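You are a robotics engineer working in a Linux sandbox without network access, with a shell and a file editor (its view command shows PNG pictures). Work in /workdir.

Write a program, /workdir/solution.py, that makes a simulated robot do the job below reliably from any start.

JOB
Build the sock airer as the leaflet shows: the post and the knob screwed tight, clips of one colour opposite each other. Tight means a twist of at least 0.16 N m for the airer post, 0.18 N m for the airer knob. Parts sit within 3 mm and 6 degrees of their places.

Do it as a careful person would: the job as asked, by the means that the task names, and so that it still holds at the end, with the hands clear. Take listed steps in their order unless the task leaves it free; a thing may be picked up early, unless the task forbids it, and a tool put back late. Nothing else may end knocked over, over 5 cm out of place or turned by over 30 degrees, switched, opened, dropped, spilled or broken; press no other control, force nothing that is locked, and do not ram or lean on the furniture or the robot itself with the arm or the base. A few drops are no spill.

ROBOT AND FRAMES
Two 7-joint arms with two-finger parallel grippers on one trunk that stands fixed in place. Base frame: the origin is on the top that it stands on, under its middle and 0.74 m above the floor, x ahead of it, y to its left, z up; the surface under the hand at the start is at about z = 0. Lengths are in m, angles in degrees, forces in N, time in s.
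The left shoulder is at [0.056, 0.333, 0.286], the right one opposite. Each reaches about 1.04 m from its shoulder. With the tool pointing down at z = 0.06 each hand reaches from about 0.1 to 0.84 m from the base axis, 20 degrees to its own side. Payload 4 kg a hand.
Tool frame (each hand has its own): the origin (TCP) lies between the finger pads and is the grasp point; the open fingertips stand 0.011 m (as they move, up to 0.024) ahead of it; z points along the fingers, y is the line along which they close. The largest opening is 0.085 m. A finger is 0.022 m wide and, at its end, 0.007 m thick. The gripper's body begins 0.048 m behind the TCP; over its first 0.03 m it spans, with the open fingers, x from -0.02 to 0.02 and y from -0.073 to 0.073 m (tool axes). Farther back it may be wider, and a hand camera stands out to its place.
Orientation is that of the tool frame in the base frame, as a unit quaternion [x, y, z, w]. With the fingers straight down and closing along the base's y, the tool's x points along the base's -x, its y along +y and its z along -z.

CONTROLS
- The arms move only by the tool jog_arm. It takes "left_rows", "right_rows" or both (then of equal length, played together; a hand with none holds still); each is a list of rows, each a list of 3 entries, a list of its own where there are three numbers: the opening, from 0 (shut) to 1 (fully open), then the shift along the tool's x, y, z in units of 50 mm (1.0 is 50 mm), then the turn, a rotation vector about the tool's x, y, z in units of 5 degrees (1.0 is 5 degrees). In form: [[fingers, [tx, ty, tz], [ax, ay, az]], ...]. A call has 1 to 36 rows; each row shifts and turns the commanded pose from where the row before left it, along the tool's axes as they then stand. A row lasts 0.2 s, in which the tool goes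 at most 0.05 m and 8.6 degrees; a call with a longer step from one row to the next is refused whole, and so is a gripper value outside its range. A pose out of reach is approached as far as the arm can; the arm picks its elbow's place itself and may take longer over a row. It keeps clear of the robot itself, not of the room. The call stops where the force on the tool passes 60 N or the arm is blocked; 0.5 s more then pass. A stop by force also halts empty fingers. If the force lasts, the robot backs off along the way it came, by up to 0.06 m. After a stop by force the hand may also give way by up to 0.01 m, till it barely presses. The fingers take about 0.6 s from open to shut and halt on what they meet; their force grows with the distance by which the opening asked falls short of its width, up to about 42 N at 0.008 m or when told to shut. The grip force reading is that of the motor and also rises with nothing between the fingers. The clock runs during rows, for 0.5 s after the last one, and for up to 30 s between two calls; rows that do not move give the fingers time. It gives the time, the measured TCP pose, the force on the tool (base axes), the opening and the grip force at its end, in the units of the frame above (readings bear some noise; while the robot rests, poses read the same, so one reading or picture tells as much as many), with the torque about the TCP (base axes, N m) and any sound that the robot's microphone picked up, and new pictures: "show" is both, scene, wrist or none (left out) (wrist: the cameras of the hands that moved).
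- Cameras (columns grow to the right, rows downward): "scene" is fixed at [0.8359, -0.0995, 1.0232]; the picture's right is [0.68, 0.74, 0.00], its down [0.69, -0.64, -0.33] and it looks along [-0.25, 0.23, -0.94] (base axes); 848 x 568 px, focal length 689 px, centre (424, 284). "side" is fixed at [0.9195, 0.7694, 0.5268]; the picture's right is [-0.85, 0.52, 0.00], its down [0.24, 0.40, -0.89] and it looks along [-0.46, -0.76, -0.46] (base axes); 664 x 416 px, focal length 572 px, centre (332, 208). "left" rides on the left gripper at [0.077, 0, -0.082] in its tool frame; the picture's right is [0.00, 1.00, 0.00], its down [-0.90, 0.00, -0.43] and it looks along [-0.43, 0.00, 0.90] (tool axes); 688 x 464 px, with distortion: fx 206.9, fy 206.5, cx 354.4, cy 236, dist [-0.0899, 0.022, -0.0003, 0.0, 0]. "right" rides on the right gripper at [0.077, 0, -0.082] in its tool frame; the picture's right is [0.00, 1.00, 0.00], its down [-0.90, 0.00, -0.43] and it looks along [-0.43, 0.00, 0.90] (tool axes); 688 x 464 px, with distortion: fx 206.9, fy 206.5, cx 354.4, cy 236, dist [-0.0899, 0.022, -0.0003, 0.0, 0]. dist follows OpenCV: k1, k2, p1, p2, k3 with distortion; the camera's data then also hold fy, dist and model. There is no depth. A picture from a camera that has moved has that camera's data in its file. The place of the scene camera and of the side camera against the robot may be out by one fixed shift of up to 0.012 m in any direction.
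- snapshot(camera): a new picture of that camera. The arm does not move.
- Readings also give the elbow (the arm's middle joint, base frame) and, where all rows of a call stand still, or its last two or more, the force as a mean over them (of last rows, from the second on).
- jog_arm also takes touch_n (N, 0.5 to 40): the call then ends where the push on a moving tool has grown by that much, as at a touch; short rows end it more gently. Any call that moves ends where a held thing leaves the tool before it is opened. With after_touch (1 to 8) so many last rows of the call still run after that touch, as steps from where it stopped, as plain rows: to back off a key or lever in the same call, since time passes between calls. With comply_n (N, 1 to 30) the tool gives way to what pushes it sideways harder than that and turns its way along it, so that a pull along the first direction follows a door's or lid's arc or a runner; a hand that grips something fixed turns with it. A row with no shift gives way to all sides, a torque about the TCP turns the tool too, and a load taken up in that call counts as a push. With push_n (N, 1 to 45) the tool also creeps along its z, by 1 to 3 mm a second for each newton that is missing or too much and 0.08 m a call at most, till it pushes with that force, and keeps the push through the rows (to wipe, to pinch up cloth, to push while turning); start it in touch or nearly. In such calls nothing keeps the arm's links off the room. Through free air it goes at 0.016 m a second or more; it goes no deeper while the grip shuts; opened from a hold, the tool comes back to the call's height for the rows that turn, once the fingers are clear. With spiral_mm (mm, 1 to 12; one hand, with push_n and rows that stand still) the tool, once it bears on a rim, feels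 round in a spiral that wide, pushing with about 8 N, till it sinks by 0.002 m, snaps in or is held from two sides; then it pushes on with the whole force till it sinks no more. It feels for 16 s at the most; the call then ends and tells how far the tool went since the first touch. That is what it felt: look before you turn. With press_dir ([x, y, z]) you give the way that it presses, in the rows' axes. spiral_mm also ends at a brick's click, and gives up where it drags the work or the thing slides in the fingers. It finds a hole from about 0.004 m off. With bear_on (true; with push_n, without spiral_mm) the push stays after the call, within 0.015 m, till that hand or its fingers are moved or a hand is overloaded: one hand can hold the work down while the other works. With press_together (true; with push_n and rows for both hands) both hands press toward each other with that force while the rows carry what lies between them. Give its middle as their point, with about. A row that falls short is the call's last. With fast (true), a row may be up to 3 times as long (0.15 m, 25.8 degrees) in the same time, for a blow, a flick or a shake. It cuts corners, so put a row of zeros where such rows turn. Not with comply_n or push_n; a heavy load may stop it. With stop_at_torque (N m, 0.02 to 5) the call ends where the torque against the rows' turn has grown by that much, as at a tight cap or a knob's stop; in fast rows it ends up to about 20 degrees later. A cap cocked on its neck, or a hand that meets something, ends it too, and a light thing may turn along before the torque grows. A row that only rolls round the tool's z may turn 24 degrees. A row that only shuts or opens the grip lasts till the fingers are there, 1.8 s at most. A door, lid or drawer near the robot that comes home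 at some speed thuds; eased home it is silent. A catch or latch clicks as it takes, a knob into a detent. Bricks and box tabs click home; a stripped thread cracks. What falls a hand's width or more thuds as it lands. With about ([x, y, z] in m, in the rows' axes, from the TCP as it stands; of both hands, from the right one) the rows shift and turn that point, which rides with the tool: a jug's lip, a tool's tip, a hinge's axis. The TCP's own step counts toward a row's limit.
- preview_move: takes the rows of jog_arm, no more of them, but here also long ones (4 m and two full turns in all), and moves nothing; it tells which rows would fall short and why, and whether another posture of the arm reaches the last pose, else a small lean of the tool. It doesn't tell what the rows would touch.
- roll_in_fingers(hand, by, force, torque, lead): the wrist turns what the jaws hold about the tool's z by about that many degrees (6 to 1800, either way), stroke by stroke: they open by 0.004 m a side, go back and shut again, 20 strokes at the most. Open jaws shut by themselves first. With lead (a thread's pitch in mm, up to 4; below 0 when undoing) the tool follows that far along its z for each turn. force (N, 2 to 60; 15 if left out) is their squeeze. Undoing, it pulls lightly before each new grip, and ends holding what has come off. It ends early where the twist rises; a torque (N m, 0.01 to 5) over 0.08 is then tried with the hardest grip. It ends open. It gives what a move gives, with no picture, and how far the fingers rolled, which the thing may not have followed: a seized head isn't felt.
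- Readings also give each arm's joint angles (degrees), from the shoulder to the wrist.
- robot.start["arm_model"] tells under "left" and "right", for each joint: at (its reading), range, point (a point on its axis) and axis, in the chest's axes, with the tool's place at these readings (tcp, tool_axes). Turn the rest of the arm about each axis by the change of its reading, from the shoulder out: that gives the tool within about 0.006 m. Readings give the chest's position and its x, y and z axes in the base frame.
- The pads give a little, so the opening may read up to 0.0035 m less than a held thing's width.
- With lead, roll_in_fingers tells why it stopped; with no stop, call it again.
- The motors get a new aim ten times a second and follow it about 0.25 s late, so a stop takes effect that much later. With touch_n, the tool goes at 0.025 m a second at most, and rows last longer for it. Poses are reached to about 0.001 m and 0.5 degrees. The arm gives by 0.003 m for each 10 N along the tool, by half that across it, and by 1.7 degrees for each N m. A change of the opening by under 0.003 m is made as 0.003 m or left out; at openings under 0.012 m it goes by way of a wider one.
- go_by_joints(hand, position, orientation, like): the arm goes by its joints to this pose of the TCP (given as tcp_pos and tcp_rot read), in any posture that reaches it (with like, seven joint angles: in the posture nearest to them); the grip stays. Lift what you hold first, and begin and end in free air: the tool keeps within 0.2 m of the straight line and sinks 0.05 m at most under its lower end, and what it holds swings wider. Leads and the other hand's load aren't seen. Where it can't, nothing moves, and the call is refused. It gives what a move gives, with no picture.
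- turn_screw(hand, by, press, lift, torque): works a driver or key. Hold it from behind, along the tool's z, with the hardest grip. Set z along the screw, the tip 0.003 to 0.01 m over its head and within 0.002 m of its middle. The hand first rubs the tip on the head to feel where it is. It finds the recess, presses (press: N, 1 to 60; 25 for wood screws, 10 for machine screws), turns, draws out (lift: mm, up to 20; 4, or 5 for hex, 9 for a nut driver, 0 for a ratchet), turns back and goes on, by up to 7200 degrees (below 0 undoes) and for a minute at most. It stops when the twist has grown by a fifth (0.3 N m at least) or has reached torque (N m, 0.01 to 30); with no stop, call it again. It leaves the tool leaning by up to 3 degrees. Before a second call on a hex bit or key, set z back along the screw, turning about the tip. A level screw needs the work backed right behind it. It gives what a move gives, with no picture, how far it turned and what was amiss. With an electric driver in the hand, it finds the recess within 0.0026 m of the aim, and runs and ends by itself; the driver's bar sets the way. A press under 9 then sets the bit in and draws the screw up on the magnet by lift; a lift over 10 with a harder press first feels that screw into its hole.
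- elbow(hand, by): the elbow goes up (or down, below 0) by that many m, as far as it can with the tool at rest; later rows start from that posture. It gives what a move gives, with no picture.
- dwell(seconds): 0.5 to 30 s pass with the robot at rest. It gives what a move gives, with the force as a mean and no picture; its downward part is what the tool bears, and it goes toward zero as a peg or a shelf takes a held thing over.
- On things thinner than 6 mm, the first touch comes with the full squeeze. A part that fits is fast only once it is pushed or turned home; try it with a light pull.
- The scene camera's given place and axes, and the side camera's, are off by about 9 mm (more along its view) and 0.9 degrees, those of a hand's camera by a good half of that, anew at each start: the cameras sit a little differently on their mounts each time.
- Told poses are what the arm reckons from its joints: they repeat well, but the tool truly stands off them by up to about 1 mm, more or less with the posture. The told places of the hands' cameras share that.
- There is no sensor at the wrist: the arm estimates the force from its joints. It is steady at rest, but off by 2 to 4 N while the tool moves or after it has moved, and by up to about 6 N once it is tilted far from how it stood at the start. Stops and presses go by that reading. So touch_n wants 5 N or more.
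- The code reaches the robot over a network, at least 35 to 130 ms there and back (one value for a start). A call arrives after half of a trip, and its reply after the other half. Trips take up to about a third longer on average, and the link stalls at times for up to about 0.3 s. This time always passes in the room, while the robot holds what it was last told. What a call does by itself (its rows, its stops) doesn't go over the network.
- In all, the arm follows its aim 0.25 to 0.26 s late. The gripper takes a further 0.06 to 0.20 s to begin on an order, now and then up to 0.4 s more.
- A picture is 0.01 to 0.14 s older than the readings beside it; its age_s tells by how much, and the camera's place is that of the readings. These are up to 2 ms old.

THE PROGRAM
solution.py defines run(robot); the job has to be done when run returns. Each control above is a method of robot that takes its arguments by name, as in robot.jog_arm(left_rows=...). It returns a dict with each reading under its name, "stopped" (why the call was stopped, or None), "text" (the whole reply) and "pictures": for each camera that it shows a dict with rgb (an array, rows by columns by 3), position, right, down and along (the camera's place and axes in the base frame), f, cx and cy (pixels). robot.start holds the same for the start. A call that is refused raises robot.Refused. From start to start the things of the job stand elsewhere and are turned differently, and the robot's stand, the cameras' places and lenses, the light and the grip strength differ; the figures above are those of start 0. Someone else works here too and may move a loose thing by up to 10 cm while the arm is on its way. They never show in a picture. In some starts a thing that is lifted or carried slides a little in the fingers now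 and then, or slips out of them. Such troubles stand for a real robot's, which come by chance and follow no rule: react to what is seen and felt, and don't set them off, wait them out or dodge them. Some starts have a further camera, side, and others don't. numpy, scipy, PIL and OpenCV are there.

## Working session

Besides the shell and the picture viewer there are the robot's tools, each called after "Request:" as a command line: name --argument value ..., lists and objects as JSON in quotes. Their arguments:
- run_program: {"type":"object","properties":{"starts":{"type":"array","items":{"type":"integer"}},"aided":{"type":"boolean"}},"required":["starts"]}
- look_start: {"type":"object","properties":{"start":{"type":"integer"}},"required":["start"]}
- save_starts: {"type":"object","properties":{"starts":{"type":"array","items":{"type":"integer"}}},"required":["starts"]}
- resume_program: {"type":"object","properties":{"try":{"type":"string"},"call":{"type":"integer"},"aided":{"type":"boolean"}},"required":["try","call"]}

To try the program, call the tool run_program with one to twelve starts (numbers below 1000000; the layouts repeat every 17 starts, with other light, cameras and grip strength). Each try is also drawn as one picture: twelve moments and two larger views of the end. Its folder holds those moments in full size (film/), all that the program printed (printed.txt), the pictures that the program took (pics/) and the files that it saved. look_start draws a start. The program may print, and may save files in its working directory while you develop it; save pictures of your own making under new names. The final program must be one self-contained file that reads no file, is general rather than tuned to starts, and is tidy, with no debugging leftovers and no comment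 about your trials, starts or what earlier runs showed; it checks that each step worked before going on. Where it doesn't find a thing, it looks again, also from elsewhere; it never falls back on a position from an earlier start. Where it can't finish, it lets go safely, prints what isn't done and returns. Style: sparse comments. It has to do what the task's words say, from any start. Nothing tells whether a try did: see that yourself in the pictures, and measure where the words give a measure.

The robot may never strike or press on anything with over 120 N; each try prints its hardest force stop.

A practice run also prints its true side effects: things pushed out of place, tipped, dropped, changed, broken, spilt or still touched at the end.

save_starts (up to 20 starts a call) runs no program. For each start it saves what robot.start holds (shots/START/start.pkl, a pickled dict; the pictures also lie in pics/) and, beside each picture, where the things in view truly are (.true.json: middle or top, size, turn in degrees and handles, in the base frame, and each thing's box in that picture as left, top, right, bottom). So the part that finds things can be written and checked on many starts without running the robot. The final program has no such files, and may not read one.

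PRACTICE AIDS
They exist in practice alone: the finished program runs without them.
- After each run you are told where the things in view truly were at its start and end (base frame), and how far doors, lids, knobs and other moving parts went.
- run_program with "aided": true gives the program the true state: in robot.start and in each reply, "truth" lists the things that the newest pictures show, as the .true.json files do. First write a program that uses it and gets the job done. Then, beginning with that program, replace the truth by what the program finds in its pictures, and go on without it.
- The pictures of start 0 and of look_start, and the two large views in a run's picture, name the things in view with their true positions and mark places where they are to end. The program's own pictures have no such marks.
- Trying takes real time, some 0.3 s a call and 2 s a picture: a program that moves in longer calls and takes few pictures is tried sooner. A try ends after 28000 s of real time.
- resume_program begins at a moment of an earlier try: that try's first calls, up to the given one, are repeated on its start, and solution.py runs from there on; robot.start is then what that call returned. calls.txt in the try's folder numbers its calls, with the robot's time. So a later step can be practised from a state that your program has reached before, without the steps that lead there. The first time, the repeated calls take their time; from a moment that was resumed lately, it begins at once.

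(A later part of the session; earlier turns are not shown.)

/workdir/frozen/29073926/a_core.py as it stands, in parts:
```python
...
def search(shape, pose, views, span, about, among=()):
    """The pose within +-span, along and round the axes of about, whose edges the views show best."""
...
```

```bash
cd /workdir && cat src/d_find.py; sed -n 1,270p src/e_job.py
```

```text
# ---------------------------------------------------------------- finding

SLIDING = (6, 6, 0.5, 0, 0, 0)
TURNING = (6, 6, 0.5, 0, 0, 6)


def best(found, least):
    """The poses among (pose, support) that are supported well enough, the best first."""
    return [pose for pose, support in sorted(found, key=lambda item: -item[1]) if support > least]


def lying(pose):
    return tilt(pose) > 45


def trays(view):
    return [cv2.boxPoints(cv2.minAreaRect(blob.astype(np.float32))) for blob in view.blobs('grey', 15, 25000, 90000)]


def floor_at(view, xy):
    return FLOOR * any(cv2.pointPolygonTest(tray, tuple(map(float, xy[:2])), False) > 0 for tray in trays(view))


def spot_upright(view, shape, colour, level, areas, z=None, among=(), turn=0):
    """Upright parts at height z or on the floor, whose colour shows best so far above their bottom."""
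    found = []
    for blob in view.blobs(colour, level + (FLOOR if z is None else z), *areas)[:6]:
        middle = oblong(blob)[0]
        guess = place(middle, floor_at(view, middle) if z is None else z)
        found.append(fit(shape, guess, [view], (9, 9, 1 + view.depth_doubt, 0, 0, turn),
                         (14, 14, view.depth_doubt, 0, 0, turn), among=among))
    return best(found, 0.5)


def spot_foot(view):
    return spot_upright(view, FOOT, 'white', 12, (6000, 17000), 0)


def spot_hub(view):
    return spot_upright(view, HUB, 'teal', 20, (1300, 7000), turn=45)


def spot_disc(view):
    return spot_upright(view, DISC, 'yellow', 10, (1200, 3800))


def refit_post(view, pose, span=5):
    if not lying(pose):
        return fit(POST, pose, [view], (9, 9, 2, 0, 0, 0), (2 * span, 2 * span, 0, 0, 0, 0))
    about = place(carry(pose, (0, 0, 60)), pose[2, 3], bearing(pose[:2, 2]))
    return fit(POST, pose, [view], (9, 9, 0.5, 0, 1, 9), (1.5 * span, span, 0, 0, 0, 1.5 * span), about)


def spot_post(view):
    guesses = []
    for blob in view.blobs('wood', 19, 500, 3500)[:3]:
        middle, heading = oblong(blob)[:2]
        guesses += [place(middle, floor_at(view, middle) + 13.3, heading + flip) @ pitch(87) @ shift(z=-43)
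                    for flip in (0, 180)]
    guesses += [place(oblong(blob)[0], FLOOR) for blob in view.blobs('wood', FLOOR + 43, 80, 2500)[:3]]
    return best([refit_post(view, guess, 7) for guess in guesses], 0.5)


def spot_knob(view, among):
    """From above the knob is round if it stands; if it lies, it is oblong with the shiny loop beside it."""
    found = []
    beside = np.dstack(np.meshgrid(np.arange(15, 27), np.arange(-7, 8), [0]))
    for blob in view.blobs('teal', 22, 450, 1200):
        middle, heading, length, width = oblong(blob)
        if width < 19 or length > 48 or not view.visible(np.array([(*middle, 22)]), among)[0]:
            continue
        floor = floor_at(view, middle)
        if width > 27:
            found.append(place(middle, floor))
        else:
            sides = [place(middle, floor + 15, heading + turn) for turn in (90, -90)]
            side = max(sides, key=lambda side: view.sample(view.rgb, view.pixels(carry(side, beside))).mean(2).std())
            found.append(side @ pitch(90) @ shift(z=-10.5))
    return found


def refit_knob(view, pose):
    if not lying(pose):
        return fit(KNOB, pose, [view], SLIDING, (3, 3, 0, 0, 0, 0))
    return fit(KNOB, pose, [view], TURNING, (2, 2, 0, 0, 0, 6), frame(carry(pose, (0, 0, 10))))


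def loop_heading(view, axis):
    """The heading of the bare wire loop on the knob, seen from straight above."""
    turn, radius = np.meshgrid(np.radians(np.arange(0, 360, 6)), np.arange(3, 9.5))
    points = np.dstack([axis[0] + radius * np.cos(turn), axis[1] + radius * np.sin(turn), KNOB_TOP - 3 + 0 * turn])
    saturation = cv2.cvtColor(np.maximum(view.sample(view.rgb, view.pixels(points)), 0), cv2.COLOR_RGB2HSV)[..., 1]
    return np.angle(-(saturation * np.exp(2j * turn)).sum(), deg=True) / 2


def spot_arms(view, among):
    found = []
    for blob in view.blobs('white', RACK + 10, 700, 3200)[:8]:
        middle, heading, length, _ = oblong(blob)
        if 85 < length < 130:
            guesses = [place(middle, RACK - 18, heading + flip) @ shift(-46.5) for flip in (0, 180)]
            found.append(max((fit(ARM, guess, [view], TURNING, (9, 6, 0, 0, 0, 9), guess @ shift(46.5), among)
                              for guess in guesses), key=lambda item: item[1]))
    return best(found, 0.66)


def spot_clips(view, colour, among):
    """In the grey rack, the caps stand out as discs of their tint."""
    radius = CELL * np.hypot(*np.mgrid[-14:15, -14:15])
    disc, ring = radius < 11, np.abs(radius - 17.5) < 2.5
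    contrast = cv2.filter2D(view.plan(RACK + 9) @ TINTS[colour], -1, disc / disc.sum() - ring / ring.sum())
    found = [(place(AREA[0] + CELL * peak, RACK - 66), contrast[tuple(peak)])
             for peak in np.argwhere(contrast == cv2.dilate(contrast, np.ones((21, 21))))]
    return [pose for pose in best(found, 44)
            if view.overlooks(pose[:2, 3], RACK) and view.visible(carry(pose, CAP.crown(6)), among).mean() > 0.7
            and view.share(colour, carry(pose, CAP.crown(6))) > 0.7 and view.share('grey', carry(pose, CAP.crown(19))) > 0.3]


def obstacles(view, own):
    """Points on the trays' rims and on the outlines of the parts other than the one at own."""
    points = [np.zeros((1, 2))]
    for corners in trays(view):
        corners += 3 * (corners.mean(0) - corners) / norm(corners[0] - corners.mean(0))
        points += [np.linspace(a, b, 100) for a, b in zip(corners, np.roll(corners, 1, 0))]
    for colour in ('teal', 'yellow', 'wood'):
        points += [blob for blob in view.blobs(colour, 18, 200, 7000)
                   if cv2.pointPolygonTest(blob.astype(np.float32), tuple(map(float, own[:2])), True) < -3]
    return np.concatenate(points)


def room(tool, gap, points):
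    """How far the fingers stay from the nearest of these points."""
    tips = place(carry(tool, (0, 0, finger_reach(gap) - 6)), 0, heading_of(tool))
    x, y = np.abs(carry(inv(tips), np.c_[points, 0 * points[:, 0]])[:, :2]).T
    return np.maximum(x - 13, np.abs(y - gap / 2 - 2) - 6).min()


# ---------------------------------------------------------------- the job

POST_TRAY, MIDDLE, ARM_TRAY = (510, -280), (490, 0), (510, 270)
CLIP_COLOURS = ('blue', 'orange', 'blue', 'orange')
ATTEMPTS = 6
SLANT = 15  # a lying part is taken at this lean, so that the hand stays above level when the part stands
FIRM = 0.28  # N m, with a margin over what counts as tight
PRESS = dict(push_n=20, bear_on=True)


def pinch(point, heading, width, lean=0.0):
    """The tool pose whose fingertips, shut to this width, end at the point."""
    return pointing(point, heading, lean) @ shift(z=-finger_reach(width))


def centred(held):
    """Closing pads push and turn a part till its axis lies midway between them."""
    turn = Rotation.align_vectors([held[:3, 2] * (1, 0, 1)], [held[:3, 2]])[0].as_matrix()
    return frame(held[:3, 3] * (1, 0, 1), turn @ held[:3, :3])


class Job:
    def __init__(self, robot):
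        self.left, self.right = Hand(robot, 'left'), Hand(robot, 'right')
        self.axis, self.heading = np.array(MIDDLE, float), 0.0
        self.built = [(FOOT, np.eye(4))]
        self.mark, self.top = (FOOT, 0), RACK + 15
        self.cross, self.arm_seats = None, ARM_SEATS
        self.dice = np.random.default_rng(0)

    # ------------------------------------------------------------ looking

    def base(self):
        return place(self.axis, 0, self.heading)

    def standing(self, *left_out, base=None):
        """What is built so far, where it now stands."""
        base = self.base() if base is None else base
        return [(shape, base @ seat) for shape, seat in self.built if shape not in left_out]

    def crowding(self, tool):
        """How far the airer would reach into the margin round the hand, going down to this pose."""
        points = np.concatenate([carry(pose, shape.edges(np.array([0, 0, 999]))[0]) for shape, pose in self.standing()])
        off = carry(tool, BULK)[:, None] - points
        return max(0, SKIN + MARGIN - norm(np.maximum(off, (-np.inf, -np.inf, 0)), axis=2).min())

    def make_way(self, hand):
        (self.left if hand is self.right else self.right).park()

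    def find(self, hand, name, spot, near, z=0):
        """Looks for a thing where it belongs, then from other sides and round the airer."""
        self.make_way(hand)
        places = [near, *np.add(near, [(-50, 90), (-50, -90), (60, 0)]), *(self.axis + [(0, -110), (0, 110)])]
        for number, xy in enumerate(places):
            heading = hand.outward(xy) + 180 + (self.dice.uniform(-100, 100) if number else 0)
            view = hand.look((*xy, z), 317 - z, heading)
            poses = spot(view)
            if poses:
                return view, poses
        raise Trouble(f'{name} is nowhere to be seen')

    def close_look(self, hand, point, distance, headings=range(0, 360, 15)):
        crowding = {heading: self.crowding(viewpoint(point, distance, heading)) for heading in headings}
        if min(crowding.values()) > MARGIN:
            raise Trouble('a part lies too close to the airer')
        free = [heading for heading in headings if crowding[heading] == min(crowding.values())]
        return hand.look(point, distance, hand.easy_heading(point, free))

    def locate(self, views, stages=4):
        """Finds the airer again by the part that shows its place best, searching ever more widely."""
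        shape, z = self.mark
        left_out, turns = (ARM, DISC) if shape is self.cross else (shape,), shape in (HUB, self.cross)
        found, least = None, 0.5
        for far, span, turn in ((0, 0, 0), (0, 8, 10), (0, 8, 45), (120, 5, 10))[:stages]:
            guess = self.base() @ shift(z=z)
            guess = search(shape, guess, views, np.array([far, far, 0, 0, 0, 0]), guess)
            pose, support = fit(shape, guess, views, (span + 4, span + 4, 0.7, 0, 0, turns * (turn + 6)),
                                (span, span, 0, 0, 0, turns * turn), among=self.standing(*left_out, base=guess @ shift(z=-z)))
            if support > least:
                found, least = pose, support + 0.04
            if least > 0.8:
                break
        if found is None:
            raise Trouble('the airer is not where it was')
        self.axis, self.heading = found[:2, 3], bearing(found[:2, 0])

    def look_at_airer(self, hand, heading=None):
        self.make_way(hand)
        view = hand.look((*self.axis, 0), 325, heading, lead=0)
        self.locate([view])
        return view

    def refit(self, view, shape, seat):
        """How far above its seat a part is seen, how it leans, and the share of its edges that are there."""
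        wanted = self.base() @ seat
        pose, support = fit(shape, wanted, [view], (1, 1, 3, 1.5, 1.5, 5), (2, 2, 0, 0, 0, 8), among=self.standing(shape))
        return pose[2, 3] - wanted[2, 3], tilt(pose), support

    def sits(self, hand, shape, seat, colour):
        """Looks from two places whether a part is on its seat. The small ones are told by their colour."""
        self.make_way(hand)
        for aside in (0, 70):
            middle = carry(self.base(), seat[:3, 3] * (0.5, 0.5, 0)) + carry(yaw(heading_of(hand.pose)), (0, aside, 0))
            view = hand.look(middle, 345, lead=0)
            view.screens.append((shape, self.base() @ seat))
            self.locate([view])
            view.screens.pop()
            rise, lean, support = self.refit(view, shape, seat)
            if colour:
                support = view.share(colour, carry(self.base() @ seat, shape.crown(8.5)))
            note('sits', rise, lean, support)
            if support > 0.58 and abs(rise) < 8 and lean < 6:
                return True
        return False

    def calibrate(self, hand, hub, lowest):
        """Finds the errors of the hand's camera and arm from several views of the hub."""
        hand.errors[:] = 0
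        views, seen, among = [], [], self.standing(HUB, FOOT)
        facing = hand.outward(hub[:3, 3]) + 180
        quarter = hand.easy_heading(hub[:3, 3], (facing - 90, facing + 90)) - facing
        for turn, higher, aside in ((1, 110, 0), (1, 0, 0), (0, 30, 100), (0, 30, -100), (-1, 0, 0), (-1, 110, 0)):
            hand.travel(ahead(pointing((*hub[:2, 3], lowest + higher), facing + turn * quarter), 0, aside), lowest)
            views.append(hand.snap())
            pose, support = fit(HUB, hub, views[-1:], (15, 15, 12, 0, 0, 5), (20, 20, 18, 0, 0, 0), among=among)
            if support < 0.5:
                raise Trouble('the hub is not where it was')
            seen.append(pose[:3, 3] - hub[:3, 3])
        system = np.concatenate([np.c_[np.eye(3)[:, :2], -view.told[:3, :3]] for view in views])
        solution = np.linalg.lstsq(system, np.concatenate(seen), rcond=None)[0]
        hand.errors[:3] = solution[2:]
        if fit(HUB, shift(*solution[:2]) @ hub, views, (5, 5, 0.3, 0, 0, 5), among=among, errors=hand.errors)[1] < 0.72:
            raise Trouble('the views of the hub do not agree')

    def prepare_right(self):
        self.axis = self.find(self.right, 'the foot', spot_foot, self.axis)[1][0][:2, 3]
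        view, (hub, *_) = self.find(self.right, 'the hub', spot_hub, POST_TRAY)
        posts = spot_post(view)
        self.calibrate(self.right, place(hub[:2, 3], floor_at(view, hub[:2, 3]), bearing(hub[:2, 0])),
                       100 if posts and lying(posts[0]) else 185)

    def prepare_left(self):
        self.look_at_airer(self.right)
        self.make_way(self.left)
        self.calibrate(self.left, self.base() @ shift(z=COLLAR), 200)

    # ------------------------------------------------------------ taking

    def grasp(self, hand, tool, width, slack, height=CLEAR, part=None):
        """Closes the fingers at this pose. False if something was in their way."""
        hand.set_gap(width + slack)
        hand.travel(shift(z=28) @ tool, height)
        if part and fit(*part, [hand.snap()], (1, 1, 1, 0, 0, 0), (1.5, 1.5, 0, 0, 0, 0))[1] < 0.33:
            raise Trouble('a part is not where it was')
        if not hand.feel(tool, 3, 7) and hand.pose[2, 3] > tool[2, 3] + 2:
            hand.rise(height)
            return False
        hand.set_gap(0)
        if not width - 4.5 < hand.gap < width + 2:
            raise Trouble('the fingers did not close on the part')
        return True

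    def take(self, hand, shape, pose, grips, height, points=None):
        """Takes a part by the first of the grips (tool, width, slack) that has room."""
        grips = [grip for grip in grips if self.crowding(grip[0]) <= MARGIN]
        if points is not None:
            grips = sorted(grips, key=lambda grip: self.crowding(grip[0]) - min(1.5, room(grip[0], grip[1] + grip[2], points)))
        for tool, width, slack in grips[:3]:
            brushes = max(map(self.crowding, hand.path(tool, 38))) > self.crowding(tool) + 5
            if self.grasp(hand, tool, width, slack, CLEAR if brushes else height, (shape, pose)):
                hand.load, hand.held, hand.width, hand.source = shape, centred(inv(hand.pose) @ pose), hand.gap, hand.pose
                return hand.move(shift(z=25) @ hand.aim, 8)
        raise Trouble('the fingers find no room beside the part')

    def take_round(self, hand, shape, pose, depth, width, points):
        headings = hand.outward(pose[:3, 3]) + np.arange(60, 301, 30)
        headings = sorted(headings, key=lambda heading: abs(wrap(heading - heading_of(hand.pose))))
        grips = [(pinch(carry(pose, (0, 0, depth)), heading, width), width, 10) for heading in headings]
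        self.take(hand, shape, pose, grips, 80, points)

    def take_post(self, hand):
        self.look_at_airer(hand)
        view, (pose, *_) = self.find(hand, 'the post', spot_post, POST_TRAY)
        if not lying(pose):
            heading = hand.easy_heading(pose[:3, 3])
            pose = self.confirmed(refit_post(hand.look(carry(pose, (0, 0, 90)), 200, heading, lead=0.3), pose))
            return self.take(hand, POST, pose, [(pointing(carry(pose, (0, 0, 99)), heading), 30, 16)], 190)
        points, floor = obstacles(view, carry(pose, (0, 0, 43))), floor_at(view, carry(pose, (0, 0, 60)))
        pose = self.confirmed(refit_post(self.close_look(hand, carry(pose, (0, 0, 65)), 170), pose))
        grips = [(ahead(pinch((*carry(pose, (0, 0, along))[:2], floor + 5), bearing(-pose[:2, 2]), width, -SLANT), 3),
                  width, 7) for along, width in ((79, 30), (46, 22), (38, 22), (30, 22))]
        self.take(hand, POST, pose, grips, 110, points)
        hand.rise(200)

    def take_hub(self, hand):
        view, (pose, *_) = self.find(hand, 'the hub', spot_hub, POST_TRAY)
        points = obstacles(view, pose[:3, 3])
        headings = [hand.easy_heading(pose[:3, 3], bearing(pose[:2, 0]) + np.array([k, k + 180])) for k in (0, 90)]
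        view = self.close_look(hand, carry(pose, (0, 0, 20)), 150, headings)
        pose = self.confirmed(fit(HUB, pose, [view], TURNING, (5, 5, 0, 0, 0, 5)))
        headings = [heading + wrap(bearing(pose[:2, 0]) - heading, 90) for heading in headings]
        self.take(hand, HUB, pose, [(pinch(carry(pose, (0, 0, 3)), heading, 56), 56, 9) for heading in headings], 80, points)

    def take_arm(self, hand):
        poses = self.find(hand, 'an arm', lambda view: spot_arms(view, self.standing()), ARM_TRAY, RACK)[1]
        pose = min(poses, key=lambda pose: pose[0, 3])
        view = self.close_look(hand, carry(pose, (60, 0, 28)), 150, [bearing(-pose[:2, 0])])
        pose = self.confirmed(fit(ARM, pose, [view], TURNING, (4, 4, 0, 0, 0, 0)))
        self.take(hand, ARM, pose, [(pinch(carry(pose, (5, 0, 19)), bearing(-pose[:2, 0]), 13), 13, 12)], 130)

    def take_disc(self, hand):
        view, (pose, *_) = self.find(hand, 'the lock disc', spot_disc, POST_TRAY)
        points = obstacles(view, pose[:3, 3])
        view = self.close_look(hand, carry(pose, (0, 0, 10)), 150)
        pose = self.confirmed(fit(DISC, pose, [view], SLIDING, (5, 5, 0, 0, 0, 0)))
        self.take_round(hand, DISC, pose, 1.3, 54, points)

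    def take_knob(self, hand):
        view, (pose, *_) = self.find(hand, 'the knob', lambda view: spot_knob(view, self.standing()), POST_TRAY)
        middle = carry(pose, (0, 0, 10))
        points, floor = obstacles(view, middle), floor_at(view, middle)
        view = self.close_look(hand, middle, 145)
        poses = spot_knob(view, self.standing())
        pose = self.confirmed(refit_knob(view, poses[0]) if poses else (None, 0), 0.42)
        if not lying(pose):
            return self.take_round(hand, KNOB, pose, 3, 30, points)
        tool = pinch((*carry(pose, (0, 0, 12))[:2], floor + 6.5), bearing(-pose[:2, 2]), 30, -SLANT)
        self.take(hand, KNOB, pose, [(ahead(tool, 1), 30, 12)], 100)

    def take_clip(self, hand, colour, lean, turn):
        """Takes a clip with the hand turned so far from the peg, which hangs square to the rack."""
        pose = self.find(hand, f'the {colour} clip', lambda view: spot_clips(view, colour, self.standing()), ARM_TRAY, RACK)[1][0]
        view = self.close_look(hand, carry(pose, (0, 0, 78)), 140, (-90, 90))
        pose = self.confirmed(fit(CAP, pose, [view], SLIDING, (7, 7, 0, 0, 0, 0)))
        rail = self.confirmed(fit(RAIL, pose, [view], (0.5, 0.5, 0, 0, 0, 90), (0, 0, 0, 0, 0, 90)), 0.15)
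        heading = hand.easy_heading(pose[:3, 3], bearing(rail[:2, 1]) + turn + np.array([0, 180]))
        pose = place(pose[:2, 3], pose[2, 3], heading - turn)
        tips = carry(pose, (0, 0, 67 + 11 * np.sin(np.radians(lean))))
        self.take(hand, CLIP, pose, [(ahead(pinch(tips, heading, 26, lean), -lean / 5), 26, 10)], 130)
        hand.move(shift(z=55) @ hand.aim, 12)

    @staticmethod
    def confirmed(found, least=0.5):
        if found[1] < least:
            raise Trouble('a part is not where it was')
        return found[0]

    # ------------------------------------------------------------ setting

    def view_load(self, hand):
        """Takes a picture and finds the held part in it, also after it has slid between the pads."""
        view = hand.snap()
        pose, pads, among = view.tool @ hand.held, view.tool @ shift(z=15), self.standing()
        found = fit(hand.load, pose, [view], (0.7, 0.7, 0.7, 0.7, 0.7, 0.7), about=pads, among=among)
        for turn, aside, play, enough in ((0, 1.5, 0, 0.85), (0, 0, 10, 0.85), (20, 0, 10, 0.55), (-20, 0, 10, 0.55)):
            if found[1] < enough:
                guess = pads @ pitch(turn) @ inv(pads) @ pose
                slid = fit(hand.load, guess, [view], (5, 1, 5, 0.7, 5, 0.7), (10, aside, 12, 0, play, 0), pads, among)
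                found = slid if slid[1] > found[1] + 0.06 else found
        if found[1] < 0.35:
            raise Trouble('the part is not in the fingers as it should be')
        hand.held = inv(view.tool) @ found[0]
        view.screens.append((hand.load, found[0]))
        return view

    def follow(self, views, leaning):
        """Finds the airer from all views. Unless the hand hides it, the last one must show it where it was."""
        axis = self.axis
```

```bash
cd /workdir && sed -n 270,540p src/e_job.py; cat build.py stub.sh drop.sh lg.sh; cat dev.py
```

```text
        axis = self.axis
        if not leaning:
            self.locate(views[-1:], 2)
            if norm(self.axis - axis) > 6:
                raise Trouble('the airer has moved')
        self.axis, heading = axis, self.heading  # the hub turns freely, so only the last view tells its heading
        self.locate(views, 1)
        self.heading = heading

    def set_in(self, hand, seat, entry, headings, press, slack):
        """Lowers the held part onto its seat, which it begins to enter so far above it."""
        def tool_at(height):
            pivot = frame((self.base() @ seat)[:3, 3])
            tool = shift(z=height) @ self.base() @ seat @ inv(hand.held)
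            return tool if heading is None else pivot @ yaw(heading - heading_of(tool)) @ inv(pivot) @ tool

        def shortfall():
            self.view_load(hand)
            note('depth', hand.pose[2, 3] - tool_at(0)[2, 3], hand.pose[:2, 3] - tool_at(0)[:2, 3], tilt(hand.pose @ hand.held))
            return hand.pose[2, 3] - tool_at(0)[2, 3]

        leaning, over = tilt(inv(hand.held)) < 138, max(entry, self.top - seat[2, 3]) + 18
        heading = None if headings is None else hand.easy_heading(self.axis, headings)
        if heading is not None and leaning:
            for heading in np.sign(hand.shoulder[1]) * np.array([70, 85, 100]):
                if not hand.overreach(shift(30) @ tool_at(over)):
                    break
        views = []
        for offset in ((150, 85), (150, -85)) if leaning else ((77, 0),):
            hand.travel(ahead(tool_at(over), *offset), tool_at(over)[2, 3])
            views.append(self.view_load(hand))
            self.locate(views[-1:])
        hand.move(tool_at(over), 25)
        if leaning:
            hand.move(ahead(tool_at(entry + 16), -17), 12)
            views.append(self.view_load(hand))
            self.follow(views, leaning)
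        if leaning or over > entry + 30:
            hand.move(tool_at(entry + 16), 12)
        for _ in range(3):
            if not hand.feel(tool_at(entry + 5), 1.2):
                hand.move(shift(z=6) @ hand.aim, 3)
            self.follow(views + [self.view_load(hand)], leaning)
            off = untwist(inv(tool_at(entry + 5) @ hand.held) @ hand.pose @ hand.held)
            note('off', off)
            if norm(off[:2]) < 1.2 and norm(off[3:]) < 1.5:
                break
        hand.feel(tool_at(entry + 3), 0.25)
        if hand.feel(tool_at(entry - 4), 0.4):
            hand.feel(tool_at(-press), 1.2)
        short = shortfall()
        if press > 0 and slack < short < entry + 3:
            hand.play([hand.aim] * 5, push_n=8, spiral_mm=4 if leaning else 2.5, press_dir=(-hand.pose[2, :3]).tolist())
            note('spiral', hand.stopped)
            short = shortfall()
        if not -3.3 < short <= slack:
            hand.move(shift(z=entry + 8 - short) @ hand.aim, 5)
            raise Trouble('the part does not go in')

    def mount(self, hand, take, shape, seat, entry, headings=None, colour=None, press=5, slack=3):
        """Fetches a part, sets it on the airer and makes sure that it sits there."""
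        if hand.load or hand.source is None or not self.sits(hand, shape, seat, colour):
            if not hand.load:
                take(hand)
            self.set_in(hand, seat, entry, headings, press, slack)
            hand.let_go(8 if shape is ARM else 14)
            if not self.sits(hand, shape, seat, colour):
                raise Trouble('the part does not sit in its place')
        hand.source = None
        self.built.append((shape, seat))

    # ------------------------------------------------------------ screwing

    def run_down(self, hand, tool):
        """Rolls the part down its thread till it bears."""
        if not self.grasp(hand, tool, 30, 14):
            raise Trouble('the fingers cannot get round the part')
        for _ in range(3):
            hand.call('roll_in_fingers', hand=hand.side, by=1440, force=20, torque=0.12, lead=1.5)
            if hand.stopped:
                break
        hand.set_gap(44)
        hand.withdraw()

    def tighten(self, hand, tool, width, presses, limit):
        """Turns a part up to a firm twist. Bearing down on it keeps the pads and the foot from slipping."""
        if not self.grasp(hand, tool, width, 16):
            raise Trouble('the fingers cannot get round the part')
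        for press in presses:
            if press:  # aimed a little inward, since the arm yields outward under a push
                way = (carry(yaw(hand.outward(self.axis)), (-0.17, 0, -0.985)) @ hand.pose[:3, :3]).tolist()
                hand.play([hand.aim] * 6, press_dir=way, **press)
                hand.opening = 0
                hand.play([hand.aim] * 4, press_dir=way, **press)
            hand.play([hand.aim @ yaw(angle) for angle in np.arange(1, 29) * 1.5], stop_at_torque=limit, **press)
            loaded, halted = hand.torque[2], 'torque' in (hand.stopped or '')
            hand.set_gap(46)
            note('twist', loaded, hand.torque[2], halted)
            if halted or loaded - hand.torque[2] > FIRM:
                return hand.withdraw()
        raise Trouble('the part does not get tight')

    def settle(self, hand, shape, z):
        """Notes that the last part is screwed down to this height, and checks it."""
        hand.move(shift(z=35) @ hand.aim)
        self.built[-1] = (shape, shift(z=z))
        if self.refit(hand.snap(), shape, shift(z=z))[0] > 2.5:
            raise Trouble('the part is not screwed down')

    # ------------------------------------------------------------ the steps

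    def set_post(self):
        self.mount(self.right, self.take_post, POST, shift(z=BOSS + 5), STUD_TOP - BOSS - 5, range(0, 360, 15), slack=1.8)
        self.top = POST_TOP + 5

    def run_post_down(self):
        heading = self.right.outward(self.axis) + 180
        self.look_at_airer(self.right, heading)
        self.run_down(self.right, pointing((*self.axis, COLLAR + 14), heading))

    def tighten_post(self):
        hand, heading = self.right, self.right.outward(self.axis) + 210
        self.look_at_airer(hand, heading)
        self.tighten(hand, pointing((*self.axis, POST_TOP - PALM + 6), heading), 30, [{}, PRESS], 0.55)
        self.settle(hand, POST, BOSS)

    def set_hub(self):
        self.heading = self.left.outward(self.axis) + 45
        self.mount(self.right, self.take_hub, HUB, shift(z=COLLAR), POST_TOP - COLLAR, self.heading + np.arange(0, 360, 90))
        self.built[-1], self.mark = (HUB, shift(z=COLLAR)), (HUB, COLLAR)

    def set_arm(self, number):
        self.mount(self.left, self.take_arm, ARM, ARM_SEATS[number], 18)

    def set_disc(self):
        self.mount(self.right, self.take_disc, DISC, shift(z=ARM_TOP + 0.7), POST_TOP - ARM_TOP,
                   self.heading + np.arange(45, 360, 90))
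        self.mark = (DISC, ARM_TOP + 0.7)

    def set_knob(self):
        self.mount(self.right, self.take_knob, KNOB, shift(z=DISC_TOP + 3), POST_TOP - DISC_TOP - 3, range(0, 360, 15), 'teal')
        self.top = KNOB_TOP + 3

    def run_knob_down(self):
        heading = self.right.outward(self.axis) + 180
        self.look_at_airer(self.right, heading)
        self.run_down(self.right, pinch((*self.axis, DISC_TOP + 6), heading, 30))

    def tighten_knob(self):
        hand, heading = self.right, self.right.outward(self.axis) + 210
        wire = loop_heading(self.look_at_airer(hand, heading), self.axis)
        self.tighten(hand, pinch((*self.axis, DISC_TOP + 23.5), heading + wrap(wire - heading, 180), 4), 4.5,
                     [PRESS], 0.75)
        self.settle(hand, KNOB, DISC_TOP)

    def arm_skews(self, hand):
        """Finds the hub and tells how far each arm is turned in its socket."""
        self.mark = (HUB, COLLAR)
        view = self.look_at_airer(hand)
        arm_seats, among = [], self.standing(ARM)
        for seat in ARM_SEATS:
            pose = self.confirmed(fit(ARM, self.base() @ seat, [view], (0.4, 0.4, 0.5, 0, 0, 9), (0, 0, 0, 0, 0, 10), among=among))
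            arm_seats.append(inv(self.base()) @ pose)
        self.built = [part for part in self.built if part[0] is not ARM] + [(ARM, seat) for seat in arm_seats]
        self.arm_seats = arm_seats
        note('skews', np.array([wrap(bearing(seat[:2, 0]), 90) for seat in arm_seats]), self.axis, self.heading)
        return [wrap(bearing(seat[:2, 0]), 90) for seat in arm_seats]

    def turn_knob(self, angle, **stop):
        hand = self.right
        heading = hand.outward(self.axis) + 180 + angle / 2
        self.look_at_airer(hand, heading)
        if not self.grasp(hand, pinch((*self.axis, DISC_TOP + 5), heading, 30), 30, 14):
            raise Trouble('the fingers cannot get round the part')
        hand.play([hand.aim @ yaw(part * angle / 24) for part in range(1, 25)], **stop)
        hand.let_go(14)

    def pinch_eyes(self, skews):
        hand = min((self.left, self.right), key=lambda hand: norm(hand.shoulder[:2] - self.axis))
        for seat, skew in zip(ARM_SEATS, skews):
            if abs(skew) > 1.3:
                self.look_at_airer(hand)
                eye = self.base() @ seat @ shift(EYE, 0, 17)
                heading = hand.easy_heading(eye[:3, 3], bearing(eye[:2, 0]) + np.array([0, 180]))
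                if self.grasp(hand, pinch(eye[:3, 3], heading, 28), 28, 30):
                    hand.let_go(20)

    def align_arms(self):
        """The knob can drag the arms round in their sockets. Then it is eased, and they are pinched back."""
        for allowed in (2.6, 3, 3):
            if np.abs(self.arm_skews(self.right)).max() < allowed:
                break
            self.turn_knob(-120)
            self.pinch_eyes(self.arm_skews(self.right))
            self.turn_knob(120)

    def find_eyes(self):
        self.arm_skews(self.left)
        self.cross = cross_of(self.arm_seats)
        self.mark = (self.cross, 0)

    def clip_seat(self, number):
        return self.arm_seats[number] @ shift(EYE, 0, 28 - 66)

    def set_clip(self, number):
        hand, seat, colour = self.left, self.clip_seat(number), CLIP_COLOURS[number]
        cap = carry(self.base() @ seat, (0, 0, 67 + 76))
        facing = hand.outward(cap) + 180
        lean = next((lean for lean in (0, 10, 20) if not hand.overreach(pinch(cap, facing, 26, lean))), 30)
        turn = facing - bearing((self.base() @ seat)[:2, 0])
        self.mount(hand, lambda hand: self.take_clip(hand, colour, lean, turn), CLIP, seat, 66, None, colour, press=-1, slack=7)

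    def finish(self):
        for number, colour in enumerate(CLIP_COLOURS[:3]):
            if not self.sits(self.left, CLIP, self.clip_seat(number), colour):
                raise Trouble(f'one of the {colour} clips is no longer in its eye')
        self.left.park()

    def steps(self):
        return [('finding the parts', self.prepare_right),
                ('setting the post on the foot', self.set_post),
                ('screwing the post down', self.run_post_down),
                ('tightening the post', self.tighten_post),
                ('setting the hub', self.set_hub),
                ('finding the hub again', self.prepare_left),
                *((f'setting arm {n + 1}', partial(self.set_arm, n)) for n in range(4)),
                ('setting the lock disc', self.set_disc),
                ('setting the knob', self.set_knob),
                ('screwing the knob down', self.run_knob_down),
                ('lining up the arms', self.align_arms),
                ('tightening the knob', self.tighten_knob),
                ('finding the eyes', self.find_eyes),
                *((f'hanging clip {n + 1}', partial(self.set_clip, n)) for n in range(4)),
                ('the last check', self.finish)]

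    def persist(self, step):
        for attempt in range(ATTEMPTS):
            try:
                for hand in (self.left, self.right) if attempt else ():
                    hand.get_clear()
                return step()
            except Trouble as trouble:
                note('TROUBLE', trouble)
                if attempt == ATTEMPTS - 1:
                    raise

    def give_up(self):
        for hand in (self.left, self.right):
            for action in (hand.get_clear, hand.put_back, hand.park):
                try:
                    action()
                except Trouble as trouble:
                    print(trouble)


def run(robot):
    job = Job(robot)
    steps = job.steps()
    for number, (_, step) in enumerate(steps):
        try:
            job.persist(step)
        except Trouble as trouble:
            job.give_up()
            print(f'Stopped, as {trouble}. Not done:', ', '.join(name for name, _ in steps[number:]))
            return
    print('The airer is built.')
# joins src/*.py into one self-contained file
import glob,re,sys
s=''.join(open(f).read() for f in sorted(glob.glob('/workdir/src/[a-z]_*.py')))
s=re.sub(r'(?m)^ *note\(.*\)\n','',s)
s=s.replace("except Trouble as trouble:\n                if attempt","except Trouble:\n                if attempt")
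open(sys.argv[1] if len(sys.argv)>1 else '/workdir/solution.py','w').write(s)
#!/bin/bash
# freezes src for a dev run and writes the stub
d=/workdir/frozen/$(date +%d%H%M%S); mkdir -p $d; cp /workdir/src/*.py $d
cat > /workdir/solution.py <<E2
import sys
sys.path.insert(0,"/workdir")
import dev
dev.ROOT="$d"
def run(robot): dev.main(robot${1:+, $1})
E2
#!/bin/bash
./stub.sh; sed -i "s/^def run.*/def run(robot): dev.dropper(robot, $1)/" solution.py; cat solution.py | tail -1
#!/bin/bash
# lg.sh RUN[.START] [first call [last call [grep [width]]]] : compact log
r=${1%%.*}; s=${1#*.}; [ "$s" = "$1" ] && s='*'
f=$(ls -d /workdir/runs/$(printf %03d $r)_start$s | head -1)/log.txt
awk -v a="${2:-0}" -v b="${3:-99999}" '{n=substr($1,2)+0} n>=a && n<=b' $f | sed -E 's/ +/ /g; s/\[ /[/g; s/ \]/]/g; s/jog_arm/j/; s/stopped in row ([0-9]+) \([a-z]+ hand\): the (force|torque)[^;]*;[^[]*/STOP\1 /; s/ tilt 0.00//' | grep -E "${4:-.}" | cut -c1-${5:-230}
# development harness: runs src/*.py with logging, saved views and checkpoints
import sys,glob,pickle,re,time,traceback,os
import numpy as np
sys.path.insert(0,'/workdir')
np.set_printoptions(precision=2,suppress=True,linewidth=220)
G={}
ROOT='/workdir/src'
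def load():
    for f in sorted(glob.glob(ROOT+'/[a-z]_*.py')): exec(compile(open(f).read(),f,'exec'),G)
    return G
LOG=[]; STATE={'calls':0,'time':0,'pics':0}
def extra(r): return ' | '.join(l for l in r['text'].split('\n') if l and not re.match(r'(left|right)_|chest|time',l))[:400]
def fmt(a):
    if isinstance(a,dict) and 'text' in a: return extra(a)
    if isinstance(a,(float,np.floating)): return f'{a:.2f}'
    return str(a)
def log(*a):
    LOG.append(f"[{STATE['calls']} t{STATE['time']:.0f} p{STATE['pics']}] "+' '.join(map(fmt,a)))
    open('log.txt','a').write(LOG[-1]+'\n')
class Wrap:
    def __init__(s,r): s._r=r; s.start=r.start; s.Refused=r.Refused
    def __getattr__(s,n):
        f=getattr(s._r,n)
        def g(**k):
            STATE['calls']+=1; r=f(**k); STATE['time']=r.get('time',STATE['time'])
            if n=='dwell': pass
            elif n!='snapshot':
                h='left' if 'left_rows' in k or k.get('hand')=='left' else 'right'
                o={a:b for a,b in k.items() if 'rows' not in a and a not in('hand','position','orientation','like','press_dir')}
                log('   ',n,h[0],len(k.get(h+'_rows',[])),o or '',np.array(r[h+'_tcp_pos'])*1000,'F',r[h+'_force'],'Tz',r[h+'_torque'][2],'w',round(r[h+'_width']*1000,1),'q',np.round(r[h+'_joint angles']).astype(int),r['stopped'] or '',*( [r] if re.search('sound|heard|thud|click|crack',r['text']) else []))
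            else: STATE['last']=r
            return r
        return g
def instrument():
    G['note']=lambda *a:log('NOTE',*a)
    H=G['Hand']; snap=H.snap
    def mysnap(self):
        v=snap(self); STATE['pics']+=1; v.n=STATE['pics']; p=dict(STATE['last']['pictures'][self.side]); p.pop('rgb')
        pickle.dump(dict(pic=p,jpg=G['cv2'].imencode('.png',STATE['last']['pictures'][self.side]['rgb'])[1],tool=self.pose,bracket=self.bracket,gap=self.gap,mount=self.errors.copy(),side=self.side,joints=self.joints,truth=STATE['last'].get('truth')),open(f'v{v.n:03d}.pkl','wb')); return v
    H.snap=mysnap
    fit=G['fit']; names={id(v):k for k,v in G.items() if isinstance(v,G['Shape'])}
    def myfit(shape,pose,views,sigma,*a,**k):
        p,s=fit(shape,pose,views,sigma,*a,**k); d=G['untwist'](np.linalg.inv(pose)@p)
        log('  fit',names.get(id(shape),'CROSS'),[v.n for v in views],f'{s:.2f}',p[:3,3],'tilt',G['tilt'](p),'hd',G['bearing'](p[:2,0]),'d',d,*(['mount',k['errors']] if k.get('errors') is not None else []))
        FITS.append((names.get(id(shape),'CROSS'),[v.n for v in views],p,s,pose)); return p,s
    G['fit']=myfit
FITS=[]
def pack(job):
    names={id(v):k for k,v in G.items() if isinstance(v,G['Shape'])}
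    d={k:v for k,v in job.__dict__.items() if k not in('left','right','built','mark','cross','dice')}; d['mark']=(names.get(id(job.mark[0]),'CROSS'),job.mark[1])
    d['built']=[(names[id(s)],p) for s,p in getattr(job,'built',[])]
    d['hands']={h:{k:getattr(getattr(job,h),k) for k in('errors','opening','bracket','skew')} for h in('left','right')}
    return d
def make(robot,ck=None,at=None):
    load(); instrument()
    if ck:
        st=pickle.load(open(ck,'rb')); am=st['arm_model']; r=robot.dwell(seconds=0.5); r['arm_model']=am; r['pictures']={h:dict(position=[0,0,0],right=[1,0,0],down=[0,1,0],along=[0,0,1]) for h in('left','right')}; robot.start=r
        STATE['calls']=(at or st['calls'])+1
    w=Wrap(robot); job=G['Job'](w)
    if ck:
        d=st['job']
        for h,v in d.pop('hands').items(): getattr(job,h).__dict__.update(v); getattr(job,h).read(r)
        b=d.pop('built'); job.__dict__.update(d); job.cross=G['cross_of'](job.arm_seats) if job.mark[0]=='CROSS' else None; job.mark=(G.get(job.mark[0],job.cross),job.mark[1])
        if b: job.built=[(G[n],p) for n,p in b]
    return job,w
def checkpoint(job,w,name):
    pickle.dump(dict(job=pack(job),calls=STATE['calls'],arm_model=w.start['arm_model']),open(f'ck_{name}.pkl','wb'))
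def main(robot,first=0,last=99,ck=None,after=None,at=None):
    job,w=make(robot,ck,at)
    try:
        for i,(name,step) in enumerate(job.steps()):
            if first<=i<=last:
                checkpoint(job,w,i); log('STEP',i,name); job.persist(step)
            if i==last+1: checkpoint(job,w,i); log('STEP',i)
        if after: after(job,w)
    except Exception as e:
        log('FAIL',repr(e),traceback.format_exc().split('\n')[-7:-1] if not isinstance(e,G['Trouble']) else [l.strip()[-40:] for l in traceback.format_exc().split('\n') if 'File' in l])
    pickle.dump(FITS,open('fits.pkl','wb'))
    print('\n'.join(l[:90] for l in LOG if re.search('FAIL',l))[:300])
def truth(): 
    return {x['name'].split()[-1]:x for x in (STATE['last'].get('truth') or []) if 'centre' in x}
def yaws(tag):
    T=truth(); arms=[round(G['wrap'](x['yaw']-T['hub']['yaw'],90)) for x in STATE['last']['truth'] if x['name']=='airer arm' and 'centre' in x] if 'hub' in T else ''
    log('EXP',tag,*[f"{k} {T[k]['yaw']:.0f}" for k in('foot','post','hub','disc','knob') if k in T],arms)
def knob_experiment(job,w):
    g=type('g',(),G); hand,heading=job.right,job.right.outward(job.axis)+240
    wire=g.loop_heading(job.look_at_airer(hand,heading),job.axis); yaws('before')
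    job.grasp(hand,g.pinch((*job.axis,g.DISC_TOP+23.5),heading+g.wrap(wire-heading,180),4),4.5,16)
    for k in range(9):
        hand.play([hand.aim@g.yaw(a) for a in(1.5,3,4.5,5)]); hand.rest(); loaded=hand.torque[2]; aim=hand.aim
        hand.set_gap(20); free=hand.torque[2]; hand.snap(); yaws(f'step {k} twist {loaded-free:.2f}'); hand.aim=aim; hand.set_gap(0)
    hand.set_gap(20); press=dict(push_n=20,bear_on=True)
    for k in range(4):
        hand.play([hand.aim]*6,**press); hand.opening=0; hand.play([hand.aim]*4,**press); base=hand.torque[2]
        hand.play([hand.aim@g.yaw(a) for a in np.arange(1,9)*1.5],stop_at_torque=0.9,**press); loaded=hand.torque[2]; st=bool(hand.stopped)
        hand.set_gap(20); free=hand.torque[2]; hand.snap(); yaws(f'press {k} twist {loaded-free:.2f} {loaded-base:.2f} {st}')
    hand.withdraw(); job.arm_skews(hand); yaws('end')
def skew_experiment(job,w):
    g=type('g',(),G); hand=job.right
    job.arm_skews(hand); yaws('rundown')
    for k in range(2):
        job.turn_knob(-120); sk=job.arm_skews(hand); yaws('eased')
        if k==0:
            h=min((job.left,job.right),key=lambda h:g.norm(h.shoulder[:2]-job.axis)); job.look_at_airer(h)
            bar=job.base()@g.ARM_SEATS[0]@g.shift(45,0,20)@g.yaw(5); heading=h.easy_heading(bar[:3,3],g.bearing(bar[:2,0])+np.array([0,180]))
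            if job.grasp(h,g.pinch(g.carry(bar,(0,3,0)),heading,13),13,22): h.let_go(22)
            sk=job.arm_skews(hand); yaws('skewed')
        if np.abs(sk).max()>1.3: job.pinch_arms(sk); job.arm_skews(hand); yaws('pinched')
        job.turn_knob(120); job.arm_skews(hand); yaws('redone')
    for i,(name,step) in enumerate(job.steps()):
        if i>=14: checkpoint(job,w,i); log('STEP',i,name); job.persist(step)
def leaflet(job,w):
    g=type('g',(),G); hand=job.right; job.make_way(hand); hand.set_gap(0)
    for y in (-170,-30,95):
        hand.travel(g.pointing((440,y+70,120),90),200)
        for x,z in ((385,35),(360,22)):
            tool=g.frame((x,y+70,z))@g.pitch(28)@g.pointing((0,0,0),90)
            hand.move(tool,15); hand.snap()
        hand.move(g.shift(60,0,90)@hand.aim)
def dropper(robot,plan,last,first=0,attempts=12):
    """plan: {shape name: (times, most calls)}; lets the part go at a random moment of its carry."""
    def hook(job,w):
        rng=np.random.default_rng(int(abs(np.sum(robot.start['right_tcp_pos']))*1e4)+int(np.sum(robot.start['pictures']['right']['rgb'][::9,::9])))
        H=G['Hand']; orig=H.call; G['ATTEMPTS']=attempts; todo={G[k]:list(rng.integers(1,n+1,t)) for k,(t,n) in plan.items()}
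        def call(self,control,**k):
            q=todo.get(self.load)
            if control=='jog_arm' and q and 'push_n' not in k:
                q[0]-=1
                if q[0]<=0:
                    q.pop(0); key=self.side+'_rows'; rows=[list(r) for r in k[key]]; rows=rows[:rng.integers(1,len(rows)+1)+2]
                    for r in rows[-3:]: r[0]=min(1,(self.width+7)/85)
                    orig(self,'jog_arm',**{key:rows}); orig(self,'jog_arm',**{key:[[0,[0,0,0],[0,0,0]]]*3}); log('NOTE DROP',self.pose[:3,3].round()); return
            orig(self,control,**k)
        H.call=call
        for i,(name,step) in enumerate(job.steps()):
            if first<=i<=last:
                checkpoint(job,w,i); log('STEP',i,name)
                try: job.persist(step)
                except G['Trouble'] as e:
                    log('FAIL',str(e)[:60]); job.give_up(); return
    main(robot,0,-1,after=hook)
```

```bash
cd /workdir && for s in 138 141 146; do echo "== $s"; ./lg.sh 41.$s 0 9999 'NOTE|STEP' 150; ./lg.sh 41.$s 0 9999 'fit' 170 | tail -5; done
```

```text
== 138
[0 t0 p0] STEP 0
[0 t0 p0] STEP 0 finding the parts
[30 t43 p8] STEP 1 setting the post on the foot
[59 t92 p13] NOTE DROP [596. -137. 190.]
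[59 t92 p13] NOTE TROUBLE the part has left the right hand
[67 t102 p14] NOTE sits 0.12 0.75 0.34
[70 t105 p15] NOTE sits -0.21 0.34 0.12
[96 t140 p20] NOTE DROP [444. -23. 206.]
[96 t140 p20] NOTE TROUBLE the part has left the right hand
[104 t149 p21] NOTE sits 0.86 1.10 0.61
[94 t137 p20] fit POST [20] 0.85 [394.8 -51.82 108.] tilt 0.49 hd 14.86 d [0.27 -0.75 0.96 -0.47 -0.5 -0.]
[94 t137 p20] fit POST [20] 0.85 [394.8 -51.82 108.] tilt 0.49 hd 14.86 d [0.27 -0.75 0.96 -0.47 -0.5 -0.]
[94 t137 p20] fit FOOT [20] 0.79 [460.79 -13.86 -0.42] hd 0.00 d [-0.15 0.24 -0.42 0. 0. 0.]
[104 t149 p21] fit FOOT [21] 0.95 [460.63 -13.86 -0.29] hd 0.00 d [-0.15 -0. -0.29 0. 0. 0.]
[104 t149 p21] fit POST [21] 0.61 [460.61 -13.74 33.86] tilt 1.10 hd -0.00 d [-0.02 0.12 0.86 -1.05 -0.34 -0.01]
== 141
[0 t0 p0] STEP 0
[0 t0 p0] STEP 0 finding the parts
[30 t40 p8] STEP 1 setting the post on the foot
[55 t85 p12] NOTE DROP [653. -118. 199.]
[55 t85 p12] NOTE TROUBLE the part has left the right hand
[63 t94 p13] NOTE sits -0.25 0.49 0.43
[66 t97 p14] NOTE sits -1.40 2.29 0.12
[105 t152 p22] NOTE off [-0.42 0.1 -0.72 0.09 0.13 -0.03]
[107 t157 p22] NOTE DROP [516. 3. 134.]
[107 t157 p22] NOTE TROUBLE the part has left the right hand
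[115 t167 p23] NOTE sits -0.76 1.76 0.59
[105 t152 p22] fit POST [22] 0.81 [516.27 5.83 44.56] tilt 3.16 hd 109.92 d [-3.16 -0.08 -1.84 -0.08 3.26 -0.02]
[105 t152 p22] fit POST [22] 0.81 [516.27 5.83 44.57] tilt 3.15 hd 109.92 d [-3.16 -0.08 -1.83 -0.08 3.26 -0.02]
[105 t152 p22] fit FOOT [19, 20, 21, 22] 0.90 [515.14 9. -1.33] hd 0.00 d [-0.04 0.05 -1.33 0. 0. 0.]
[115 t167 p23] fit FOOT [23] 0.93 [517.06 7.83 -0.25] hd 0.00 d [1.93 -1.18 -0.25 0. 0. 0.]
[115 t167 p23] fit POST [23] 0.59 [516.9 7.4 32.24] tilt 1.76 hd -0.02 d [-0.16 -0.43 -0.76 1.69 -0.48 -0.01]
== 146
[0 t0 p0] STEP 0
[0 t0 p0] STEP 0 finding the parts
[30 t41 p8] STEP 1 setting the post on the foot
[64 t98 p14] NOTE DROP [506. 33. 151.]
[64 t98 p14] NOTE TROUBLE the part has left the right hand
[79 t125 p15] NOTE sits -0.38 0.82 0.54
[82 t128 p16] NOTE sits -0.11 1.44 0.10
[106 t157 p23] NOTE TROUBLE a part is not where it was
[113 t165 p24] NOTE sits -0.84 1.52 0.48
[116 t168 p25] NOTE sits -0.59 1.01 0.12
[140 t196 p32] NOTE TROUBLE a part is not where it was
[147 t204 p33] NOTE sits 0.12 0.95 0.47
[150 t207 p34] NOTE sits -0.12 0.99 0.14
[165 t225 p38] NOTE TROUBLE a part is not where it was
[172 t233 p39] NOTE sits -0.59 1.13 0.46
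[175 t236 p40] NOTE sits -0.40 0.54 0.14
[199 t273 p47] NOTE TROUBLE a part is not where it was
[206 t281 p48] NOTE sits 0.03 0.29 0.45
[209 t284 p49] NOTE sits -0.35 0.89 0.11
[233 t319 p56] NOTE TROUBLE a part is not where it was
[240 t327 p57] NOTE sits -0.77 0.87 0.54
[243 t329 p58] NOTE sits 0.42 0.33 0.13
[258 t348 p62] NOTE TROUBLE a part is not where it was
[265 t356 p63] NOTE sits -0.22 0.96 0.43
[268 t359 p64] NOTE sits -0.58 0.82 0.16
[292 t388 p71] NOTE TROUBLE a part is not where it was
[299 t395 p72] NOTE sits -0.77 1.26 0.39
[302 t398 p73] NOTE sits -0.66 1.05 0.19
[326 t426 p80] NOTE TROUBLE a part is not where it was
[333 t434 p81] NOTE sits -0.46 1.60 0.59
[322 t420 p79] fit POST [79] 0.48 [480.18 142.09 11.17] tilt 87.14 hd -75.96 d [0.07 -6.14 3.68 -6.29 0.14 0.33]
[322 t420 p79] fit POST [79] 0.42 [494.97 80.56 3.6] hd 0.00 d [-1.94 -6.54 -0.4 0. 0. 0.]
[326 t426 p80] fit POST [80] 0.43 [496.04 52.08 11.18] tilt 87.12 hd 97.62 d [-0.06 1.08 0.02 1.15 0.04 -0.06]
[333 t434 p81] fit FOOT [81] 0.96 [508.58 32.3 -0.2] hd 0.00 d [-0.03 0.31 -0.2 0. 0. 0.]
[333 t434 p81] fit POST [81] 0.59 [508.39 32.18 32.54] tilt 1.60 hd 0.01 d [-0.18 -0.13 -0.46 -1.58 -0.2 0.01]
```

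```bash
cd /workdir && cat > t_sits2.py <<'E'
import glob,re,collections,sys
import numpy as np
d=collections.defaultdict(list)
for f in sorted(glob.glob('runs/0[34]*_start*/log.txt')):
    if int(f[5:8])<36: continue
    step=None
    for l in open(f):
        m=re.search(r'STEP (\d+) (.*)',l)
        if m: step=re.sub(r' \d','',m.group(2)); k=0
        m=re.search(r'NOTE sits (\S+) (\S+) (\S+)',l)
        if m: d[step].append((f[5:-8],*map(float,m.groups())))
for s,v in d.items():
    print(s,len(v),'support',np.percentile([x[3] for x in v],[0,5,25,50,100]).round(2),'rise',np.percentile([x[1] for x in v],[0,5,50,95,100]).round(1),'lean',np.percentile([x[2] for x in v],[50,95,100]).round(1))
print([ (x[0],x[3]) for x in d['setting the post on the foot'] if not x[0].startswith('041')])
print([ (x[0][9:],x[3]) for x in d['setting the post on the foot'] if x[0].startswith('041') and x[3]>.55])
E
python3 t_sits2.py
```

```text
setting the post on the foot 126 support [0.04 0.09 0.18 0.46 0.92] rise [-1.9 -1.1 -0.1  1.3  2.4] lean [0.7 1.5 2.3]
setting the hub 34 support [0.88 0.89 0.91 0.92 0.97] rise [-2.7 -2.4 -1.7 -1.2 -0.5] lean [0.4 0.6 0.7]
setting arm 136 support [0.76 0.82 0.87 0.9  1.  ] rise [-6.2 -4.8 -3.6  2.2  3. ] lean [1.4 2.5 2.8]
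setting the lock disc 34 support [0.91 0.93 0.95 0.96 0.99] rise [0.4 0.6 1.2 1.9 2. ] lean [0.2 0.5 0.5]
setting the knob 34 support [0.82 0.84 0.86 0.88 0.91] rise [-0.9 -0.7 -0.2  0.5  1.2] lean [0.3 0.4 0.4]
hanging clip 141 support [0. 0. 1. 1. 1.] rise [-6.2 -3.1 -0.5  2.   3.2] lean [0.4 0.9 2. ]
the last check 96 support [1. 1. 1. 1. 1.] rise [-3.2 -2.7 -0.6  1.5  3.6] lean [0.3 0.7 1.2]
[('036_start22', 0.83), ('036_start23', 0.78), ('036_start24', 0.76), ('036_start26', 0.77), ('036_start28', 0.83), ('036_start29', 0.79), ('036_start33', 0.91), ('036_start34', 0.83), ('036_start35', 0.9), ('036_start36', 0.46), ('036_start36', 0.12), ('036_start36', 0.92), ('037_start102', 0.86), ('037_start103', 0.86), ('037_start104', 0.88), ('037_start105', 0.56), ('037_start105', 0.08), ('037_start105', 0.82), ('037_start106', 0.75), ('037_start107', 0.83), ('037_start108', 0.81), ('037_start109', 0.81), ('037_start110', 0.78), ('037_start111', 0.79), ('037_start112', 0.9), ('037_start113', 0.9), ('040_start115', 0.83), ('040_start116', 0.83), ('040_start117', 0.41), ('040_start117', 0.1), ('040_start117', 0.76), ('040_start118', 0.85), ('040_start119', 0.85), ('040_start120', 0.86), ('040_start121', 0.9), ('040_start122', 0.82), ('040_start123', 0.86), ('040_start126', 0.78), ('040_start127', 0.88), ('040_start128', 0.87)]
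[('137', 0.87), ('138', 0.61), ('139', 0.86), ('140', 0.79), ('141', 0.59), ('142', 0.57), ('143', 0.84), ('144', 0.92), ('145', 0.68), ('146', 0.59), ('147', 0.89)]
```

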